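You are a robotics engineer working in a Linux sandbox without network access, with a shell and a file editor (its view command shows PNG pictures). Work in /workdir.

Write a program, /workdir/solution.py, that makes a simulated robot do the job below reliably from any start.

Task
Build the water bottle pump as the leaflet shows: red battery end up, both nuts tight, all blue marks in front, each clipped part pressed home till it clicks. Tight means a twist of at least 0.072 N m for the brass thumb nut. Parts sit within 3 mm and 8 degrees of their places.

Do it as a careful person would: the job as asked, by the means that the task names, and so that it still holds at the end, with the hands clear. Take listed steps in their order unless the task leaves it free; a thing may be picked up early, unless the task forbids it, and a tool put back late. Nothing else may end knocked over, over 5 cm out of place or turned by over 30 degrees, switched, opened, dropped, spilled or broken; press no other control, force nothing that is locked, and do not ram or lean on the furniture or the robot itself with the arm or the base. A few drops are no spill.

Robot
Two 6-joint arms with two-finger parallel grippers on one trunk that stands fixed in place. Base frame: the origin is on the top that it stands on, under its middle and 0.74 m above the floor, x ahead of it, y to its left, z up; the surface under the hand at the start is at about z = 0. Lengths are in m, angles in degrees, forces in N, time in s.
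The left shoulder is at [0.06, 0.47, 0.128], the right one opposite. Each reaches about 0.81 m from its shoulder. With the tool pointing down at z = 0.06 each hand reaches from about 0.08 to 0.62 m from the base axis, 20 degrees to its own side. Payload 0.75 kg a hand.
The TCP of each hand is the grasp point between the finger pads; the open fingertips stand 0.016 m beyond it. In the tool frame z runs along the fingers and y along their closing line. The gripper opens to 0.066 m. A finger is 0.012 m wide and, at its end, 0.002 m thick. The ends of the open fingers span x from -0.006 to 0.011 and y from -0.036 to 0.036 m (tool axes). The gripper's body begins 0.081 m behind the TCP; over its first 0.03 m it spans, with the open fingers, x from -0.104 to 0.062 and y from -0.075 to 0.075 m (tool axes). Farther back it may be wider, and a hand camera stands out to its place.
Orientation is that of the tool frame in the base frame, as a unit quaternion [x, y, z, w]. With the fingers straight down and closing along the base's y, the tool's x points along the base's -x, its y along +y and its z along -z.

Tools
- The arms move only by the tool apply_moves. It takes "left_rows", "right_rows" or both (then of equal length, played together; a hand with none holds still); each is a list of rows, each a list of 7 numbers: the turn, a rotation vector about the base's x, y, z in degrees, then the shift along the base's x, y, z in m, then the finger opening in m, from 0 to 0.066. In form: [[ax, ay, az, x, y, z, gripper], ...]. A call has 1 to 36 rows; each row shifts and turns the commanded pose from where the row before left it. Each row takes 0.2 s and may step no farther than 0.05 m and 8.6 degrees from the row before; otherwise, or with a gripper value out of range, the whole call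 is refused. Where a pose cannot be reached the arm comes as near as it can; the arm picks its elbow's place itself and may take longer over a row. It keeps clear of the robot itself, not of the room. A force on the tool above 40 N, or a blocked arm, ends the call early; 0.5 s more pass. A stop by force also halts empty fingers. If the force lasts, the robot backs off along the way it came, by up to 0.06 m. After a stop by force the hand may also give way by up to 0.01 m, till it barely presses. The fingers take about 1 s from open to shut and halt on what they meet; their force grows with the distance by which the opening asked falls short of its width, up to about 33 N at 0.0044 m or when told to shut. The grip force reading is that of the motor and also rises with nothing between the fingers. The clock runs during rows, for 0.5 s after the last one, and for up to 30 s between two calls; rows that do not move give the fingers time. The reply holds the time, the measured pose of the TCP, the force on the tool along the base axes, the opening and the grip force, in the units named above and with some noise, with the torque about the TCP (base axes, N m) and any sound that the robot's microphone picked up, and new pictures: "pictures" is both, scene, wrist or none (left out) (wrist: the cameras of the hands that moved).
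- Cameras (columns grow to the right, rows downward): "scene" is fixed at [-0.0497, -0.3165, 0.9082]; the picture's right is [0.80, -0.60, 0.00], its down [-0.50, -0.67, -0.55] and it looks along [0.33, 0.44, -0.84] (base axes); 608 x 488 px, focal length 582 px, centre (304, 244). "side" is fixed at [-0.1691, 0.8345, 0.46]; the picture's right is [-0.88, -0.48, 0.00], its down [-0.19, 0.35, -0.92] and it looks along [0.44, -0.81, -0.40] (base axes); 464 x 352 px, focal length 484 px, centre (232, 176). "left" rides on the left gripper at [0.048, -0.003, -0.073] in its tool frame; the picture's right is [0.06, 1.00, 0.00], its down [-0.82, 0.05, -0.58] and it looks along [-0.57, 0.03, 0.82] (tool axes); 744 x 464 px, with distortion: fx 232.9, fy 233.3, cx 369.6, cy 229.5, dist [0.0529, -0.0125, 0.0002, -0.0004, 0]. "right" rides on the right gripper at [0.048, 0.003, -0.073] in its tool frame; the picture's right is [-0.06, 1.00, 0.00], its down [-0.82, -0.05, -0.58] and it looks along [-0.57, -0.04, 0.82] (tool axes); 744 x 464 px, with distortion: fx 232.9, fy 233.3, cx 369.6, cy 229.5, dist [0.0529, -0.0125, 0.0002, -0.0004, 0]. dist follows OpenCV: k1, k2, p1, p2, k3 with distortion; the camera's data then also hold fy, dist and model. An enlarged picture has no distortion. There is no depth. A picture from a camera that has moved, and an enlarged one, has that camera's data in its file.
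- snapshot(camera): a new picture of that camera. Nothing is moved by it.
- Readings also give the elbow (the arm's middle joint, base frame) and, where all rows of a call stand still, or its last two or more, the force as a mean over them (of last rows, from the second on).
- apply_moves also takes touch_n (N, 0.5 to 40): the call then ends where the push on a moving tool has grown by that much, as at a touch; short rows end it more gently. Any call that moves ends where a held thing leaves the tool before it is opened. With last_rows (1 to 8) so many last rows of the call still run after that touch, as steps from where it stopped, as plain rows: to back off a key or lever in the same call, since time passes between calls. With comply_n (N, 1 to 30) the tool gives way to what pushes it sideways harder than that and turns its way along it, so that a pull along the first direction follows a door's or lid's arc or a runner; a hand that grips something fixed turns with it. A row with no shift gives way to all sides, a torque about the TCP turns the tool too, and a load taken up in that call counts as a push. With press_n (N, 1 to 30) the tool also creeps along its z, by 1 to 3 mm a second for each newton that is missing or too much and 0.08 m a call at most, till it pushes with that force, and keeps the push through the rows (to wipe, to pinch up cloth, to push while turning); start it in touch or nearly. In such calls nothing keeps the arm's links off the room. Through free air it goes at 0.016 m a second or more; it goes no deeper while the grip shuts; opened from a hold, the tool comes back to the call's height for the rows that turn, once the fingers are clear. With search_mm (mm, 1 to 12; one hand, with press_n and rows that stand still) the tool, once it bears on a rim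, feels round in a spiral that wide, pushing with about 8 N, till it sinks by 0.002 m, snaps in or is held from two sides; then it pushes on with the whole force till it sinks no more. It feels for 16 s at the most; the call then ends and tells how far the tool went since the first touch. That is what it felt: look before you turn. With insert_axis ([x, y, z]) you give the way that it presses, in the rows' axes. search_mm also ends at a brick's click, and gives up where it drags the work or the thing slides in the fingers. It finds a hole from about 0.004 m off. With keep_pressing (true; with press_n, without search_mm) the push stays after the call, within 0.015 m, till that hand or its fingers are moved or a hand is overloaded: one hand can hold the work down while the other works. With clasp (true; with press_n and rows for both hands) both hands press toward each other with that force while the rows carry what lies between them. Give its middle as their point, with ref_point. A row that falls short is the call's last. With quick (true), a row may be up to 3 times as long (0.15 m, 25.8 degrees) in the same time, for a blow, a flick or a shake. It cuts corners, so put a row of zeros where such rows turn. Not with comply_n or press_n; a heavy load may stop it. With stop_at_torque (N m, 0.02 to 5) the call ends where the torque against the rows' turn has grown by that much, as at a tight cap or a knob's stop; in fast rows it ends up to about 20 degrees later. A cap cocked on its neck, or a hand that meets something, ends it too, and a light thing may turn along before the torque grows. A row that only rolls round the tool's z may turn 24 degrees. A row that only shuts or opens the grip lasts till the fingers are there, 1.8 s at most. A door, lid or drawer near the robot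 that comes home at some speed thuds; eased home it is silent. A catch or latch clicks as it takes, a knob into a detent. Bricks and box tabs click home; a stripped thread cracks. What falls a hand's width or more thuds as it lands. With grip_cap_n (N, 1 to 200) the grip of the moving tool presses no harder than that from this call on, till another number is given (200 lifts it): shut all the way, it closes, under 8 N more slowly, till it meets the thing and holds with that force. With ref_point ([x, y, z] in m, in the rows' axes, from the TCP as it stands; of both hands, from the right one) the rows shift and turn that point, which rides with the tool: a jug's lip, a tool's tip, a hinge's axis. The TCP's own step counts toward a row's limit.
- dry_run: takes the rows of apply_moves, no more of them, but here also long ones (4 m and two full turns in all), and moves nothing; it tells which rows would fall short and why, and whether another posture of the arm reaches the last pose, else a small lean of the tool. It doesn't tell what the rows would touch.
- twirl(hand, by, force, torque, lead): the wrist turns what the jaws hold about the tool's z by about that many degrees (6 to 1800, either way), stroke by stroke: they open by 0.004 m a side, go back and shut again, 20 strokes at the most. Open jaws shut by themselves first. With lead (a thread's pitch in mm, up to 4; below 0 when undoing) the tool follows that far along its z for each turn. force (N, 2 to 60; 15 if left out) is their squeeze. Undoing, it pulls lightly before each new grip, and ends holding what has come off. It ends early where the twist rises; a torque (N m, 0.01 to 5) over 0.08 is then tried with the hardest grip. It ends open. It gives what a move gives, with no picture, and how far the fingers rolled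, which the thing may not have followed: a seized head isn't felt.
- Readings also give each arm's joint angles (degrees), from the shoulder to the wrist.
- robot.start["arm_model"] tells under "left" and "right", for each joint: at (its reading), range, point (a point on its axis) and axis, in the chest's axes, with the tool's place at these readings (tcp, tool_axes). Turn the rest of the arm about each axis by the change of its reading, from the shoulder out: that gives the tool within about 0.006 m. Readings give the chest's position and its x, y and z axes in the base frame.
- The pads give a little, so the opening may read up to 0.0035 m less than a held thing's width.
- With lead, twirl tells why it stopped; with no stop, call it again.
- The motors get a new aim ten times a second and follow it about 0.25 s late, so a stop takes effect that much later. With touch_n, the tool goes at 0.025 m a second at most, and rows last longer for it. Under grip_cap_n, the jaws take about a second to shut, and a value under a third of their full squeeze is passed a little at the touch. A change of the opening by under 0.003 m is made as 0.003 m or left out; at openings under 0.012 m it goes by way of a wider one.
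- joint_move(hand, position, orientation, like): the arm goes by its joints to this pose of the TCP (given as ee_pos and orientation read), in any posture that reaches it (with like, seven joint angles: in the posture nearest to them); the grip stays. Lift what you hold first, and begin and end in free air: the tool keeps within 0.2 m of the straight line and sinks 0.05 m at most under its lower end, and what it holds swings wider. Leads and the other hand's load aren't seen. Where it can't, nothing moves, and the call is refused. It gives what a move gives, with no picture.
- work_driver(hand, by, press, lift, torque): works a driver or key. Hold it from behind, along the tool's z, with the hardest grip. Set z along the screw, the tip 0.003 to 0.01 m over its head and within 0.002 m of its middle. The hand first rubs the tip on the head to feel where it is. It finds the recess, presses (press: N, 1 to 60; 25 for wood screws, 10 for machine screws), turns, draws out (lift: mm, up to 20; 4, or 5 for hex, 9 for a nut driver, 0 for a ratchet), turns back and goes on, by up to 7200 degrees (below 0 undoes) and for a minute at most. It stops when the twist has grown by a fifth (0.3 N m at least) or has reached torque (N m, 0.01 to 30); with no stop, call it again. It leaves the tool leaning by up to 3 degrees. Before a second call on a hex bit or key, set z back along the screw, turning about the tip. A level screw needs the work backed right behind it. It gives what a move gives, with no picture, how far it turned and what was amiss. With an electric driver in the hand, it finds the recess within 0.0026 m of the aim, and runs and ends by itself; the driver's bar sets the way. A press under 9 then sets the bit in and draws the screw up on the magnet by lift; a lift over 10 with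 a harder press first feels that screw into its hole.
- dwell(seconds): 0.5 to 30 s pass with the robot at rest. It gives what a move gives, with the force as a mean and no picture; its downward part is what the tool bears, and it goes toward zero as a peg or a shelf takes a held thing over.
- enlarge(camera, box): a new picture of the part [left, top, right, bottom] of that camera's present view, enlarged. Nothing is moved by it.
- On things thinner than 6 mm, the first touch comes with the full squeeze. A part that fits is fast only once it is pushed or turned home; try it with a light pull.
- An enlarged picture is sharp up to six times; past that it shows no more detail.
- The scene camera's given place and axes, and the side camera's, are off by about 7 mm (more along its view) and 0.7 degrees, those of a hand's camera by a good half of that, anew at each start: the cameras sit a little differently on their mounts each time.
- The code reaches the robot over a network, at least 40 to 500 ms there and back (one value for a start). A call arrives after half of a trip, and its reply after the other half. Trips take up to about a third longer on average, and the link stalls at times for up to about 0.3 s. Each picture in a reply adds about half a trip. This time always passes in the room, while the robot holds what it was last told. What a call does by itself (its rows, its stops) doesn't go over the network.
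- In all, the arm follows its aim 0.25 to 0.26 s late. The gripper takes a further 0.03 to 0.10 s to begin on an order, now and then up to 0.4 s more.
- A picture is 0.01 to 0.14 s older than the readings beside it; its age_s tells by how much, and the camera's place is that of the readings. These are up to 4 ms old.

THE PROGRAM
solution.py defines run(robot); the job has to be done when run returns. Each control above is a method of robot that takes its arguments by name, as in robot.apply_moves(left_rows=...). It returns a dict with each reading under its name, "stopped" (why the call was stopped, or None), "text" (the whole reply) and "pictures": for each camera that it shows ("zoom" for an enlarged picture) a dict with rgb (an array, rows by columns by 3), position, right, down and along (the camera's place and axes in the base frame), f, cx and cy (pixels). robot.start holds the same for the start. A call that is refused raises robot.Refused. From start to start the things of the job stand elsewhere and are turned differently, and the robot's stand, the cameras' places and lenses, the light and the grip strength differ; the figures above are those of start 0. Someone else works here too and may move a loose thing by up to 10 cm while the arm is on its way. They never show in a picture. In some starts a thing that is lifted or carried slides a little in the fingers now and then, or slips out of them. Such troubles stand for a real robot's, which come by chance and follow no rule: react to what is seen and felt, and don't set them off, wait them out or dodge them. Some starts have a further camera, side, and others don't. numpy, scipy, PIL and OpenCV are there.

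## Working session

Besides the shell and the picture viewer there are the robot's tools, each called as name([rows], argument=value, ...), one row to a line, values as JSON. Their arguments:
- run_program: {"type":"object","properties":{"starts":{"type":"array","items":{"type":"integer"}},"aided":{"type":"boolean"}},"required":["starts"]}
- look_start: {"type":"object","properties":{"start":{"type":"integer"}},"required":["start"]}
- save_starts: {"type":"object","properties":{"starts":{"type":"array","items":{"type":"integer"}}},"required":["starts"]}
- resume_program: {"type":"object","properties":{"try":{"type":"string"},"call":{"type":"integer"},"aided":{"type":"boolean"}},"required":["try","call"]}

Start 0 reads:
time_s: 0.0
left_ee_pos: [0.299, 0.2936, 0.3218]
left_orientation: [0.001, 1.0, 0.006, -0.008]
left_contact_force: [-0.1, -0.1, 0.4]
left_ft_torque: [0.02, 0.0, 0.02]
left_grip_width: 0.066
left_grip_force: 0.0
left_joint angles: [36.4, -8.6, 0.0, 81.5, 0.0, 108.2, 36.3]
left_elbow: [0.071, 0.462, 0.434]
right_ee_pos: [0.2868, -0.0196, 0.2343]
right_orientation: [-0.005, 1.0, -0.01, -0.006]
right_contact_force: [0.0, -0.1, -0.4]
right_ft_torque: [-0.02, -0.02, 0.03]
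right_grip_width: 0.066
right_grip_force: 0.0
right_joint angles: [63.2, 36.6, 0.0, 33.9, 0.1, 111.0, 62.7]
right_elbow: [0.162, -0.2682, 0.3339]
chest position: [0.0, 0.0001, 0.1277]
chest axes: [[1.0, 0.0, 0.0], [0.0, 1.0, 0.0], [0.0, 0.0, 1.0]]
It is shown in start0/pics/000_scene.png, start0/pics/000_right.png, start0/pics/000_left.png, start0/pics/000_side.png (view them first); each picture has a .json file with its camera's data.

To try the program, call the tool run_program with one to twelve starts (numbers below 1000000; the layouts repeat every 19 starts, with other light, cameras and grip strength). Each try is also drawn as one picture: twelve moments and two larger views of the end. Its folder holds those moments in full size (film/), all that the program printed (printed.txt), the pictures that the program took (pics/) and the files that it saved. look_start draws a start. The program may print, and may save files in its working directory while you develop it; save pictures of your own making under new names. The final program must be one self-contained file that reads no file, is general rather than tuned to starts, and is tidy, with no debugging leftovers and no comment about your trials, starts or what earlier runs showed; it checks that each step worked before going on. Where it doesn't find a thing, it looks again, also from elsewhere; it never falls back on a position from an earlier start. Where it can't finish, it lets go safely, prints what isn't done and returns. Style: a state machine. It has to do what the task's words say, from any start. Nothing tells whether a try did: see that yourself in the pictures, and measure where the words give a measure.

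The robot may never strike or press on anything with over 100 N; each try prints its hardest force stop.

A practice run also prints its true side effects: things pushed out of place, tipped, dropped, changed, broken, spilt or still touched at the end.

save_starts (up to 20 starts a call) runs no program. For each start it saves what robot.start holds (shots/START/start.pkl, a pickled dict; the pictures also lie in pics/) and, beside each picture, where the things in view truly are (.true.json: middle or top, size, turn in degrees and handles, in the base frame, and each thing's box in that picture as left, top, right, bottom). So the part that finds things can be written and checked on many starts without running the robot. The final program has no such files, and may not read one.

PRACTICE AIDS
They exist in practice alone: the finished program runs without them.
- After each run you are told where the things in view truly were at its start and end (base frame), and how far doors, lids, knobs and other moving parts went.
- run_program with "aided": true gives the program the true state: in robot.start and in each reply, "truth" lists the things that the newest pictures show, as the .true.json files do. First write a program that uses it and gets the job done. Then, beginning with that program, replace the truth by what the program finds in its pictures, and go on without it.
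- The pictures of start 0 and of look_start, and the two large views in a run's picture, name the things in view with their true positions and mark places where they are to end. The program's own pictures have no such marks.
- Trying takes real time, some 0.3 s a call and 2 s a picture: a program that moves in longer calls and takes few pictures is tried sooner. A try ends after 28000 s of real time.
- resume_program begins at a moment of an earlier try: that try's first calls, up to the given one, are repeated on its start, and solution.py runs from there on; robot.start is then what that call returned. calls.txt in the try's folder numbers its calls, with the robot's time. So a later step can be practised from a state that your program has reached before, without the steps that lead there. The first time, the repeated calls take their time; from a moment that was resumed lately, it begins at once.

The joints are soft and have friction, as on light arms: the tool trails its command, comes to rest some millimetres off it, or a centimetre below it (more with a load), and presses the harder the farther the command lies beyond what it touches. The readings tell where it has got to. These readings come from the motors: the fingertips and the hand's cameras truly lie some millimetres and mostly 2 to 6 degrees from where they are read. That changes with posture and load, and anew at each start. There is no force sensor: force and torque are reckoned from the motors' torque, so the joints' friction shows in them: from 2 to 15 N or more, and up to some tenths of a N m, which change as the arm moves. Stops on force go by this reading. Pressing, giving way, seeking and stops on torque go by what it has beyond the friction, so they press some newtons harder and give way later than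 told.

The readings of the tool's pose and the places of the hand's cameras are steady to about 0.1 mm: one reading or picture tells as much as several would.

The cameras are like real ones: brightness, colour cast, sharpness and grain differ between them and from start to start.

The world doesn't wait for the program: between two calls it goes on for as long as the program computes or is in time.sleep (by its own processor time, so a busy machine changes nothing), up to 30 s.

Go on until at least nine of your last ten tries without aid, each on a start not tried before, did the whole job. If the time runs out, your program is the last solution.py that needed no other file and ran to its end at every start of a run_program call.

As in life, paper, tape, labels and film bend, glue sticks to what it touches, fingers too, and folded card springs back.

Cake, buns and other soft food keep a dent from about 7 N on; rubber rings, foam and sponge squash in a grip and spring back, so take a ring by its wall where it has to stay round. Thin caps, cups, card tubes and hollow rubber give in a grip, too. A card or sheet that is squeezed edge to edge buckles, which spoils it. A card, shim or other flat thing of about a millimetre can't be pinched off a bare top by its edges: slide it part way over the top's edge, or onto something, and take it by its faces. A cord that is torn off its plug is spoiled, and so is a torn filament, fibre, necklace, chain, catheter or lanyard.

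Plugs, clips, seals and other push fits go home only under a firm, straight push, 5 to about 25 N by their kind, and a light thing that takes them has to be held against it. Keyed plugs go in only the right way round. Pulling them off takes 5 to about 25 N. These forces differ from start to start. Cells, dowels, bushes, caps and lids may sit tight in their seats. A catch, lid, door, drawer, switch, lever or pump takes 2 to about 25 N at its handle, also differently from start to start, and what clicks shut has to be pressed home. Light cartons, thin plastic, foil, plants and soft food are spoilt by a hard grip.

```bash
cd /workdir; ls -laR . | head -50; cat start0/pics/*.json; nproc; python3 -V; pip list 2>/dev/null
```

```text
.:
total 16
drwxr-xr-x  4 agent agent 4096 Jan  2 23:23 .
drwxr-xr-x 22 root  root  4096 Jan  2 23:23 ..
drwxr-xr-x  2 agent agent 4096 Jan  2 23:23 pics
drwxr-xr-x  3 agent agent 4096 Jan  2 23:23 start0

./pics:
total 8
drwxr-xr-x 2 agent agent 4096 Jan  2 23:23 .
drwxr-xr-x 4 agent agent 4096 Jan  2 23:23 ..

./start0:
total 12
drwxr-xr-x 3 agent agent 4096 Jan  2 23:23 .
drwxr-xr-x 4 agent agent 4096 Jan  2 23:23 ..
drwxr-xr-x 2 agent agent 4096 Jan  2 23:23 pics

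./start0/pics:
total 1688
drwxr-xr-x 2 agent agent   4096 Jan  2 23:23 .
drwxr-xr-x 3 agent agent   4096 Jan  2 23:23 ..
-rw-r--r-- 1 agent agent    276 Jan  1  1970 000_left.json
-rw-r--r-- 1 agent agent 475436 Jan  1  1970 000_left.png
-rw-r--r-- 1 agent agent    280 Jan  1  1970 000_right.json
-rw-r--r-- 1 agent agent 429631 Jan  1  1970 000_right.png
-rw-r--r-- 1 agent agent    199 Jan  1  1970 000_scene.json
-rw-r--r-- 1 agent agent 510474 Jan  1  1970 000_scene.png
-rw-r--r-- 1 agent agent    198 Jan  1  1970 000_side.json
-rw-r--r-- 1 agent agent 281984 Jan  1  1970 000_side.png
{"position": [0.2519, 0.2899, 0.3959], "right": [-0.0576, 0.9983, 0.0115], "down": [0.826, 0.0411, 0.5622], "along": [0.5608, 0.0418, -0.8269], "f": 232.9, "cx": 369.6, "cy": 229.5, "fy": 233.3, "dist": [0.0529, -0.0125, 0.0002, -0.0004, 0], "model": "radial", "age_s": 0.131}{"position": [0.2403, -0.0162, 0.3073], "right": [0.0506, 0.9984, -0.0237], "down": [0.8245, -0.0284, 0.5652], "along": [0.5636, -0.0482, -0.8246], "f": 232.9, "cx": 369.6, "cy": 229.5, "fy": 233.3, "dist": [0.0529, -0.0125, 0.0002, -0.0004, 0], "model": "radial", "age_s": 0.105}{"position": [-0.0497, -0.3165, 0.9082], "right": [0.7983, -0.6022, 0.0], "down": [-0.5034, -0.6673, -0.549], "along": [0.3306, 0.4383, -0.8358], "f": 581.7, "cx": 304.0, "cy": 244.0, "age_s": 0.121}{"position": [-0.1691, 0.8345, 0.46], "right": [-0.8792, -0.4764, 0.0], "down": [-0.1892, 0.3492, -0.9177], "along": [0.4372, -0.8069, -0.3972], "f": 483.6, "cx": 232.0, "cy": 176.0, "age_s": 0.126}2
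Python 3.13.15
```

View /workdir/start0/pics/000_scene.png

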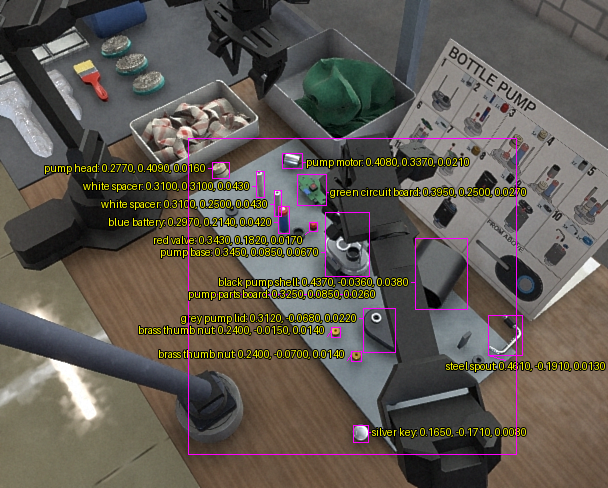

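View /workdir/start0/pics/000_right.png

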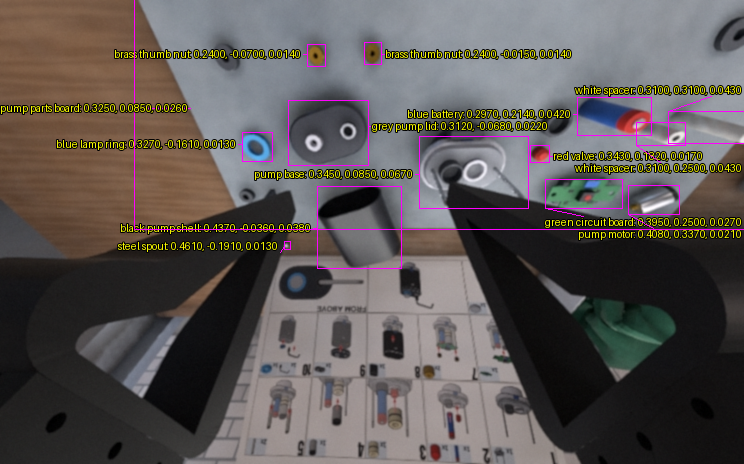

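View /workdir/start0/pics/000_left.png

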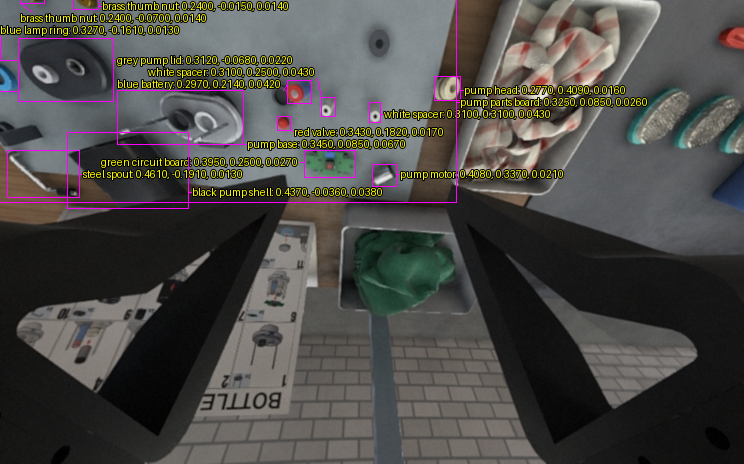

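View /workdir/start0/pics/000_side.png

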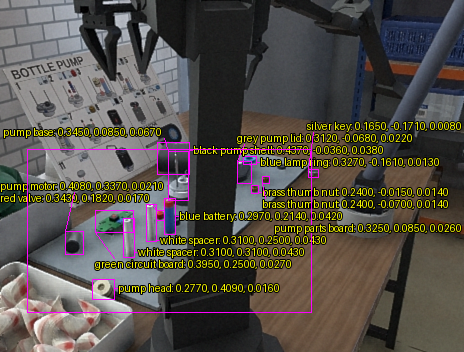

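save_starts(starts=[0,1,2,3,4,5,6,7,8,9,10,11,12,13,14,15,16,17,18,19])

```text
shots/0: start.pkl, pics/000_scene.true.json, pics/000_right.true.json, pics/000_left.true.json, pics/000_side.true.json
shots/1: start.pkl, pics/000_scene.true.json, pics/000_right.true.json, pics/000_left.true.json, pics/000_side.true.json
shots/2: start.pkl, pics/000_scene.true.json, pics/000_right.true.json, pics/000_left.true.json, pics/000_side.true.json
shots/3: start.pkl, pics/000_scene.true.json, pics/000_right.true.json, pics/000_left.true.json, pics/000_side.true.json
shots/4: start.pkl, pics/000_scene.true.json, pics/000_right.true.json, pics/000_left.true.json, pics/000_side.true.json
shots/5: start.pkl, pics/000_scene.true.json, pics/000_right.true.json, pics/000_left.true.json, pics/000_side.true.json
shots/6: start.pkl, pics/000_scene.true.json, pics/000_right.true.json, pics/000_left.true.json, pics/000_side.true.json
shots/7: start.pkl, pics/000_scene.true.json, pics/000_right.true.json, pics/000_left.true.json, pics/000_side.true.json
shots/8: start.pkl, pics/000_scene.true.json, pics/000_right.true.json, pics/000_left.true.json, pics/000_side.true.json
shots/9: start.pkl, pics/000_scene.true.json, pics/000_right.true.json, pics/000_left.true.json, pics/000_side.true.json
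shots/10: start.pkl, pics/000_scene.true.json, pics/000_right.true.json, pics/000_left.true.json, pics/000_side.true.json
shots/11: start.pkl, pics/000_scene.true.json, pics/000_right.true.json, pics/000_left.true.json, pics/000_side.true.json
shots/12: start.pkl, pics/000_scene.true.json, pics/000_right.true.json, pics/000_left.true.json, pics/000_side.true.json
shots/13: start.pkl, pics/000_scene.true.json, pics/000_right.true.json, pics/000_left.true.json, pics/000_side.true.json
shots/14: start.pkl, pics/000_scene.true.json, pics/000_right.true.json, pics/000_left.true.json, pics/000_side.true.json
shots/15: start.pkl, pics/000_scene.true.json, pics/000_right.true.json, pics/000_left.true.json, pics/000_side.true.json
shots/16: start.pkl, pics/000_scene.true.json, pics/000_right.true.json, pics/000_left.true.json, pics/000_side.true.json
shots/17: start.pkl, pics/000_scene.true.json, pics/000_right.true.json, pics/000_left.true.json, pics/000_side.true.json
shots/18: start.pkl, pics/000_scene.true.json, pics/000_right.true.json, pics/000_left.true.json, pics/000_side.true.json
shots/19: start.pkl, pics/000_scene.true.json, pics/000_right.true.json, pics/000_left.true.json, pics/000_side.true.json
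```

```bash
cd /workdir; ls shots shots/0 shots/0/pics; cat shots/0/pics/*scene.true.json; python3 -c "
import numpy, scipy, cv2, PIL; print(numpy.__version__, scipy.__version__, cv2.__version__, PIL.__version__)"; free -g; python3 -c "import torch"; python3 -c "import matplotlib"; python3 -c "import sklearn"; which gcc g++ cc
```

```text
shots:
0
1
10
11
12
13
14
15
16
17
18
19
2
3
4
5
6
7
8
9

shots/0:
pics
start.pkl

shots/0/pics:
000_left.json
000_left.png
000_left.true.json
000_right.json
000_right.png
000_right.true.json
000_scene.json
000_scene.png
000_scene.true.json
000_side.json
000_side.png
000_side.true.json
{"time_s": 0.0, "things": [{"name": "red valve", "centre": [0.343, 0.182, 0.017], "size": [0.015, 0.015, 0.016], "yaw": -21.0, "tilt": 0, "foot_top_z": [0.009, 0.025], "box": [309, 222, 317, 231]}, {"name": "blue battery", "centre": [0.297, 0.214, 0.042], "size": [0.018, 0.018, 0.065], "yaw": 35.0, "tilt": 0, "foot_top_z": [0.009, 0.074], "box": [278, 206, 289, 233]}, {"name": "white spacer", "centre": [0.31, 0.25, 0.043], "size": [0.012, 0.012, 0.067], "yaw": -90.0, "tilt": 0, "foot_top_z": [0.009, 0.076], "box": [274, 190, 281, 216]}, {"name": "white spacer", "centre": [0.31, 0.31, 0.043], "size": [0.012, 0.012, 0.067], "yaw": -90.0, "tilt": 0, "foot_top_z": [0.009, 0.076], "box": [256, 171, 264, 197]}, {"name": "green circuit board", "centre": [0.395, 0.25, 0.027], "size": [0.08, 0.04, 0.011], "yaw": -90.0, "tilt": 0, "foot_top_z": [0.021, 0.032], "box": [297, 174, 326, 205]}, {"name": "blue lamp ring", "centre": [0.327, -0.161, 0.013], "size": [0.032, 0.03, 0.008], "yaw": -132.0, "tilt": 0, "foot_top_z": [0.009, 0.017]}, {"name": "pump head", "centre": [0.277, 0.409, 0.016], "size": [0.026, 0.026, 0.022], "yaw": -47.0, "tilt": 28, "foot_top_z": [-0.002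, 0.033], "box": [212, 162, 229, 178]}, {"name": "pump motor", "centre": [0.408, 0.337, 0.021], "size": [0.024, 0.024, 0.039], "yaw": -145.0, "tilt": 90, "foot_top_z": [0.006, 0.037], "box": [282, 153, 302, 168]}, {"name": "brass thumb nut", "centre": [0.24, -0.015, 0.014], "size": [0.015, 0.015, 0.01], "yaw": -90.0, "tilt": 0, "foot_top_z": [0.009, 0.019], "box": [331, 327, 340, 337]}, {"name": "brass thumb nut", "centre": [0.24, -0.07, 0.014], "size": [0.015, 0.015, 0.01], "yaw": -90.0, "tilt": 0, "foot_top_z": [0.009, 0.019], "box": [351, 351, 361, 361]}, {"name": "black pump shell", "centre": [0.437, -0.036, 0.038], "size": [0.093, 0.057, 0.094], "yaw": 108.0, "tilt": 90, "foot_top_z": [0.009, 0.066], "box": [415, 238, 467, 309]}, {"name": "grey pump lid", "centre": [0.312, -0.068, 0.022], "size": [0.093, 0.057, 0.027], "yaw": -74.0, "tilt": 0, "foot_top_z": [0.009, 0.036], "box": [363, 308, 395, 352]}, {"name": "silver key", "centre": [0.165, -0.171, 0.008], "size": [0.024, 0.024, 0.015], "yaw": 10.0, "tilt": 0, "foot_top_z": [0.0, 0.015], "box": [353, 425, 368, 442]}, {"name": "steel spout", "centre": [0.461, -0.191, 0.013], "size": [0.081, 0.015, 0.053], "yaw": -1.0, "tilt": 90, "foot_top_z": [-0.001, 0.027], "box": [488, 315, 522, 355]}, {"name": "pump base", "centre": [0.345, 0.085, 0.067], "size": [0.093, 0.057, 0.117], "yaw": -90.0, "tilt": 0, "foot_top_z": [0.009, 0.126], "box": [325, 212, 369, 276]}, {"name": "pump parts board", "centre": [0.325, 0.085, 0.026], "size": [0.62, 0.27, 0.053], "yaw": -90.0, "tilt": 0, "foot_top_z": [0.0, 0.053], "box": [188, 138, 516, 454]}]}2.3.5 1.16.1 4.12.0 12.3.0
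               total        used        free      shared  buff/cache   available
Mem:               3           0           3           0           0           3
Swap:              0           0           0Traceback (most recent call last):
  File "<string>", line 1, in <module>
    import torch
ModuleNotFoundError: No module named 'torch'
Traceback (most recent call last):
  File "<string>", line 1, in <module>
    import matplotlib
ModuleNotFoundError: No module named 'matplotlib'
Traceback (most recent call last):
  File "<string>", line 1, in <module>
    import sklearn
ModuleNotFoundError: No module named 'sklearn'
which: no gcc in (/usr/local/sbin:/usr/local/bin:/usr/sbin:/usr/bin:/sbin:/bin)
which: no g++ in (/usr/local/sbin:/usr/local/bin:/usr/sbin:/usr/bin:/sbin:/bin)
which: no cc in (/usr/local/sbin:/usr/local/bin:/usr/sbin:/usr/bin:/sbin:/bin)
```

```bash
cd /workdir; python3 -c "
import pickle,json
d=pickle.load(open('shots/0/start.pkl','rb'))
for k,v in d.items():
    if k=='pictures':
        for c,p in v.items(): print(c,{a:(b if a!='rgb' else b.shape) for a,b in p.items()})
    else: print(k,':',v)
"
cat > tru.py <<'E'
import json,glob,sys
def things(s):
    out={}
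    for f in sorted(glob.glob(f'/workdir/shots/{s}/pics/*.true.json')):
        for t in json.load(open(f))['things']:
            out[(t['name'],tuple(t['centre']))]=t
    return [out[k] for k in sorted(out)]
if __name__=='__main__':
    for s in sys.argv[1:]:
        print('start',s)
        for t in things(s): print('  ',{k:v for k,v in t.items() if k!='box'})
E
python3 tru.py 0 1 2
```

```text
stopped : None
text : time_s: 0.0
left_ee_pos: [0.299, 0.2936, 0.3218]
left_orientation: [0.001, 1.0, 0.006, -0.008]
left_contact_force: [-0.1, -0.1, 0.4]
left_ft_torque: [0.02, 0.0, 0.02]
left_grip_width: 0.066
left_grip_force: 0.0
left_joint angles: [36.4, -8.6, 0.0, 81.5, 0.0, 108.2, 36.3]
left_elbow: [0.071, 0.462, 0.434]
right_ee_pos: [0.2868, -0.0196, 0.2343]
right_orientation: [-0.005, 1.0, -0.01, -0.006]
right_contact_force: [0.0, -0.1, -0.4]
right_ft_torque: [-0.02, -0.02, 0.03]
right_grip_width: 0.066
right_grip_force: 0.0
right_joint angles: [63.2, 36.6, 0.0, 33.9, 0.1, 111.0, 62.7]
right_elbow: [0.162, -0.2682, 0.3339]
chest position: [0.0, 0.0001, 0.1277]
chest axes: [[1.0, 0.0, 0.0], [0.0, 1.0, 0.0], [0.0, 0.0, 1.0]]
time_s : 0.0
left_ee_pos : [0.299, 0.2936, 0.3218]
left_orientation : [0.001, 1.0, 0.006, -0.008]
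left_contact_force : [-0.1, -0.1, 0.4]
left_ft_torque : [0.02, 0.0, 0.02]
left_grip_width : 0.066
left_grip_force : 0.0
left_joint angles : [36.4, -8.6, 0.0, 81.5, 0.0, 108.2, 36.3]
left_elbow : [0.071, 0.462, 0.434]
right_ee_pos : [0.2868, -0.0196, 0.2343]
right_orientation : [-0.005, 1.0, -0.01, -0.006]
right_contact_force : [0.0, -0.1, -0.4]
right_ft_torque : [-0.02, -0.02, 0.03]
right_grip_width : 0.066
right_grip_force : 0.0
right_joint angles : [63.2, 36.6, 0.0, 33.9, 0.1, 111.0, 62.7]
right_elbow : [0.162, -0.2682, 0.3339]
chest position : [0.0, 0.0001, 0.1277]
chest axes : [[1.0, 0.0, 0.0], [0.0, 1.0, 0.0], [0.0, 0.0, 1.0]]
scene {'position': array([-0.0497, -0.3165,  0.9082]), 'right': array([ 0.7983, -0.6022,  0.    ]), 'down': array([-0.5034, -0.6673, -0.549 ]), 'along': array([ 0.3306,  0.4383, -0.8358]), 'f': 581.7, 'cx': 304.0, 'cy': 244.0, 'age_s': 0.121, 'rgb': (488, 608, 3)}
right {'position': array([ 0.2403, -0.0162,  0.3073]), 'right': array([ 0.0506,  0.9984, -0.0237]), 'down': array([ 0.8245, -0.0284,  0.5652]), 'along': array([ 0.5636, -0.0482, -0.8246]), 'f': 232.9, 'cx': 369.6, 'cy': 229.5, 'fy': 233.3, 'dist': array([ 0.0529, -0.0125,  0.0002, -0.0004,  0.    ]), 'model': 'radial', 'age_s': 0.105, 'rgb': (464, 744, 3)}
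left {'position': array([0.2519, 0.2899, 0.3959]), 'right': array([-0.0576,  0.9983,  0.0115]), 'down': array([0.826 , 0.0411, 0.5622]), 'along': array([ 0.5608,  0.0418, -0.8269]), 'f': 232.9, 'cx': 369.6, 'cy': 229.5, 'fy': 233.3, 'dist': array([ 0.0529, -0.0125,  0.0002, -0.0004,  0.    ]), 'model': 'radial', 'age_s': 0.131, 'rgb': (464, 744, 3)}
side {'position': array([-0.1691,  0.8345,  0.46  ]), 'right': array([-0.8792, -0.4764,  0.    ]), 'down': array([-0.1892,  0.3492, -0.9177]), 'along': array([ 0.4372, -0.8069, -0.3972]), 'f': 483.6, 'cx': 232.0, 'cy': 176.0, 'age_s': 0.126, 'rgb': (352, 464, 3)}
arm_model : {'left': {'at': [36.43, -8.58, 0.0, 81.55, 0.0, 108.19, 36.31], 'range': [[-175.0, 175.0], [-104.0, 70.0], [0.0, 0.0], [2.0, 178.0], [-175.0, 175.0], [-105.0, 126.0], [-175.0, 175.0]], 'point': [[0.06, 0.47, -0.048], [0.06, 0.47, 0.0], [0.06, 0.47, 0.0], [0.0714, 0.4616, 0.3056], [0.2252, 0.3481, 0.3642], [0.3021, 0.2913, 0.3935], [0.3004, 0.2925, 0.2887]], 'axis': [[0.0, 0.0, -1.0], [0.5939, 0.8045, 0.0], [0.0, 0.0, 0.0], [0.5939, 0.8045, 0.0], [-0.7692, 0.5678, -0.293], [0.5939, 0.8046, 0.0001], [0.0162, -0.012, 0.9998]], 'slides': [False, False, False, False, False, False, False], 'tcp': [0.299, 0.2937, 0.1937], 'tool_axes': [[-0.9999, 0.0012, 0.0154], [0.0014, 0.9999, 0.012], [-0.0154, 0.012, -0.9998]]}, 'right': {'at': [63.24, 36.56, 0.0, 33.88, 0.1, 111.0, 62.67], 'range': [[-175.0, 175.0], [-104.0, 70.0], [0.0, 0.0], [2.0, 178.0], [-175.0, 175.0], [-105.0, 126.0], [-175.0, 175.0]], 'point': [[0.06, -0.47, -0.048], [0.06, -0.47, 0.0], [0.06, -0.47, 0.0], [0.162, -0.2677, 0.2055], [0.2468, -0.0995, 0.2725], [0.2893, -0.0153, 0.306], [0.2879, -0.0176, 0.2013]], 'axis': [[0.0, 0.0, 1.0], [-0.8929, 0.4503, 0.0], [0.0, 0.0, 0.0], [-0.8929, 0.4503, 0.0],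 [0.4243, 0.8413, 0.3349], [-0.8932, 0.4497, 0.0017], [-0.0128, -0.0216, -0.9997]], 'slides': [False, False, False, False, False, False, False], 'tcp': [0.2868, -0.0196, 0.1063], 'tool_axes': [[-0.9999, -0.0096, 0.0122], [-0.0099, 0.9997, -0.0214], [-0.012, -0.0216, -0.9997]]}}
start 0
   {'name': 'black pump shell', 'centre': [0.437, -0.036, 0.038], 'size': [0.093, 0.057, 0.094], 'yaw': 108.0, 'tilt': 90, 'foot_top_z': [0.009, 0.066]}
   {'name': 'blue battery', 'centre': [0.297, 0.214, 0.042], 'size': [0.018, 0.018, 0.065], 'yaw': 35.0, 'tilt': 0, 'foot_top_z': [0.009, 0.074]}
   {'name': 'blue lamp ring', 'centre': [0.327, -0.161, 0.013], 'size': [0.032, 0.03, 0.008], 'yaw': -132.0, 'tilt': 0, 'foot_top_z': [0.009, 0.017]}
   {'name': 'brass thumb nut', 'centre': [0.24, -0.07, 0.014], 'size': [0.015, 0.015, 0.01], 'yaw': -90.0, 'tilt': 0, 'foot_top_z': [0.009, 0.019]}
   {'name': 'brass thumb nut', 'centre': [0.24, -0.015, 0.014], 'size': [0.015, 0.015, 0.01], 'yaw': -90.0, 'tilt': 0, 'foot_top_z': [0.009, 0.019]}
   {'name': 'green circuit board', 'centre': [0.395, 0.25, 0.027], 'size': [0.08, 0.04, 0.011], 'yaw': -90.0, 'tilt': 0, 'foot_top_z': [0.021, 0.032]}
   {'name': 'grey pump lid', 'centre': [0.312, -0.068, 0.022], 'size': [0.093, 0.057, 0.027], 'yaw': -74.0, 'tilt': 0, 'foot_top_z': [0.009, 0.036]}
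   {'name': 'pump base', 'centre': [0.345, 0.085, 0.067], 'size': [0.093, 0.057, 0.117], 'yaw': -90.0, 'tilt': 0, 'foot_top_z': [0.009, 0.126]}
   {'name': 'pump head', 'centre': [0.277, 0.409, 0.016], 'size': [0.026, 0.026, 0.022], 'yaw': -47.0, 'tilt': 28, 'foot_top_z': [-0.002, 0.033]}
   {'name': 'pump motor', 'centre': [0.408, 0.337, 0.021], 'size': [0.024, 0.024, 0.039], 'yaw': -145.0, 'tilt': 90, 'foot_top_z': [0.006, 0.037]}
   {'name': 'pump parts board', 'centre': [0.325, 0.085, 0.026], 'size': [0.62, 0.27, 0.053], 'yaw': -90.0, 'tilt': 0, 'foot_top_z': [0.0, 0.053]}
   {'name': 'red valve', 'centre': [0.343, 0.182, 0.017], 'size': [0.015, 0.015, 0.016], 'yaw': -21.0, 'tilt': 0, 'foot_top_z': [0.009, 0.025]}
   {'name': 'silver key', 'centre': [0.165, -0.171, 0.008], 'size': [0.024, 0.024, 0.015], 'yaw': 10.0, 'tilt': 0, 'foot_top_z': [0.0, 0.015]}
   {'name': 'steel spout', 'centre': [0.461, -0.191, 0.013], 'size': [0.081, 0.015, 0.053], 'yaw': -1.0, 'tilt': 90, 'foot_top_z': [-0.001, 0.027]}
   {'name': 'white spacer', 'centre': [0.31, 0.25, 0.043], 'size': [0.012, 0.012, 0.067], 'yaw': -90.0, 'tilt': 0, 'foot_top_z': [0.009, 0.076]}
   {'name': 'white spacer', 'centre': [0.31, 0.31, 0.043], 'size': [0.012, 0.012, 0.067], 'yaw': -90.0, 'tilt': 0, 'foot_top_z': [0.009, 0.076]}
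start 1
   {'name': 'black pump shell', 'centre': [0.453, 0.046, 0.038], 'size': [0.093, 0.057, 0.094], 'yaw': 82.0, 'tilt': 90, 'foot_top_z': [0.009, 0.066]}
   {'name': 'blue battery', 'centre': [0.3, 0.205, 0.042], 'size': [0.018, 0.018, 0.065], 'yaw': 109.0, 'tilt': 0, 'foot_top_z': [0.009, 0.074]}
   {'name': 'blue lamp ring', 'centre': [0.354, -0.236, 0.009], 'size': [0.032, 0.03, 0.008], 'yaw': 103.0, 'tilt': 20, 'foot_top_z': [-0.001, 0.019]}
   {'name': 'brass thumb nut', 'centre': [0.256, -0.093, 0.014], 'size': [0.015, 0.015, 0.01], 'yaw': -54.0, 'tilt': 0, 'foot_top_z': [0.009, 0.019]}
   {'name': 'brass thumb nut', 'centre': [0.269, -0.051, 0.014], 'size': [0.015, 0.015, 0.01], 'yaw': 146.0, 'tilt': 0, 'foot_top_z': [0.009, 0.019]}
   {'name': 'green circuit board', 'centre': [0.395, 0.25, 0.027], 'size': [0.08, 0.04, 0.011], 'yaw': -90.0, 'tilt': 0, 'foot_top_z': [0.021, 0.032]}
   {'name': 'grey pump lid', 'centre': [0.32, -0.05, 0.022], 'size': [0.093, 0.057, 0.027], 'yaw': -90.0, 'tilt': 0, 'foot_top_z': [0.009, 0.036]}
   {'name': 'pump base', 'centre': [0.345, 0.085, 0.067], 'size': [0.093, 0.057, 0.117], 'yaw': -90.0, 'tilt': 0, 'foot_top_z': [0.009, 0.126]}
   {'name': 'pump head', 'centre': [0.203, 0.235, 0.02], 'size': [0.026, 0.026, 0.022], 'yaw': -34.0, 'tilt': 0, 'foot_top_z': [0.009, 0.031]}
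   {'name': 'pump motor', 'centre': [0.422, 0.345, 0.021], 'size': [0.024, 0.024, 0.039], 'yaw': -33.0, 'tilt': 90, 'foot_top_z': [0.009, 0.033]}
   {'name': 'pump parts board', 'centre': [0.325, 0.085, 0.026], 'size': [0.62, 0.27, 0.053], 'yaw': -90.0, 'tilt': 0, 'foot_top_z': [0.0, 0.053]}
   {'name': 'red valve', 'centre': [0.258, 0.033, 0.017], 'size': [0.015, 0.015, 0.016], 'yaw': 173.0, 'tilt': 0, 'foot_top_z': [0.009, 0.025]}
   {'name': 'silver key', 'centre': [0.279, -0.147, 0.017], 'size': [0.024, 0.024, 0.015], 'yaw': -37.0, 'tilt': 0, 'foot_top_z': [0.009, 0.024]}
   {'name': 'steel spout', 'centre': [0.465, -0.122, 0.013], 'size': [0.081, 0.015, 0.053], 'yaw': -98.0, 'tilt': 90, 'foot_top_z': [0.005, 0.02]}
   {'name': 'white spacer', 'centre': [0.31, 0.25, 0.043], 'size': [0.012, 0.012, 0.067], 'yaw': -90.0, 'tilt': 0, 'foot_top_z': [0.009, 0.076]}
   {'name': 'white spacer', 'centre': [0.31, 0.31, 0.043], 'size': [0.012, 0.012, 0.067], 'yaw': -90.0, 'tilt': 0, 'foot_top_z': [0.009, 0.076]}
start 2
   {'name': 'black pump shell', 'centre': [0.447, -0.019, 0.038], 'size': [0.093, 0.057, 0.094], 'yaw': -28.0, 'tilt': 90, 'foot_top_z': [0.009, 0.066]}
   {'name': 'blue battery', 'centre': [0.296, 0.21, 0.042], 'size': [0.018, 0.018, 0.065], 'yaw': -46.0, 'tilt': 0, 'foot_top_z': [0.009, 0.074]}
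   {'name': 'blue lamp ring', 'centre': [0.352, -0.177, 0.013], 'size': [0.032, 0.03, 0.008], 'yaw': 150.0, 'tilt': 0, 'foot_top_z': [0.009, 0.017]}
   {'name': 'brass thumb nut', 'centre': [0.238, -0.114, 0.014], 'size': [0.015, 0.015, 0.01], 'yaw': -102.0, 'tilt': 0, 'foot_top_z': [0.009, 0.019]}
   {'name': 'brass thumb nut', 'centre': [0.24, -0.015, 0.014], 'size': [0.015, 0.015, 0.01], 'yaw': -90.0, 'tilt': 0, 'foot_top_z': [0.009, 0.019]}
   {'name': 'green circuit board', 'centre': [0.395, 0.25, 0.027], 'size': [0.08, 0.04, 0.011], 'yaw': -90.0, 'tilt': 0, 'foot_top_z': [0.021, 0.032]}
   {'name': 'grey pump lid', 'centre': [0.32, -0.05, 0.022], 'size': [0.093, 0.057, 0.027], 'yaw': -90.0, 'tilt': 0, 'foot_top_z': [0.009, 0.036]}
   {'name': 'pump base', 'centre': [0.345, 0.085, 0.067], 'size': [0.093, 0.057, 0.117], 'yaw': -90.0, 'tilt': 0, 'foot_top_z': [0.009, 0.126]}
   {'name': 'pump head', 'centre': [0.253, 0.183, 0.02], 'size': [0.026, 0.026, 0.022], 'yaw': 93.0, 'tilt': 0, 'foot_top_z': [0.009, 0.031]}
   {'name': 'pump motor', 'centre': [0.231, 0.431, 0.012], 'size': [0.024, 0.024, 0.039], 'yaw': -140.0, 'tilt': 90, 'foot_top_z': [-0.004, 0.029]}
   {'name': 'pump parts board', 'centre': [0.325, 0.085, 0.026], 'size': [0.62, 0.27, 0.053], 'yaw': -90.0, 'tilt': 0, 'foot_top_z': [0.0, 0.053]}
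   {'name': 'red valve', 'centre': [0.284, 0.089, 0.017], 'size': [0.015, 0.015, 0.016], 'yaw': -16.0, 'tilt': 0, 'foot_top_z': [0.009, 0.025]}
   {'name': 'silver key', 'centre': [0.167, -0.127, 0.008], 'size': [0.024, 0.024, 0.015], 'yaw': 61.0, 'tilt': 0, 'foot_top_z': [0.0, 0.015]}
   {'name': 'steel spout', 'centre': [0.469, -0.115, 0.011], 'size': [0.081, 0.015, 0.053], 'yaw': 142.0, 'tilt': 96, 'foot_top_z': [-0.006, 0.027]}
   {'name': 'white spacer', 'centre': [0.31, 0.25, 0.043], 'size': [0.012, 0.012, 0.067], 'yaw': -90.0, 'tilt': 0, 'foot_top_z': [0.009, 0.076]}
   {'name': 'white spacer', 'centre': [0.31, 0.31, 0.043], 'size': [0.012, 0.012, 0.067], 'yaw': -90.0, 'tilt': 0, 'foot_top_z': [0.009, 0.076]}
```

```bash
cd /workdir; mkdir -p v; python3 -c "
from PIL import Image
for k in range(3):
    W=Image.new('RGB',(608*3,488*2))
    for i in range(6):
        W.paste(Image.open(f'shots/{k*6+i}/pics/000_scene.png'),(608*(i%3),488*(i//3)))
    W.save(f'v/sc{k}.png')
"
```

```text
(no output)
```

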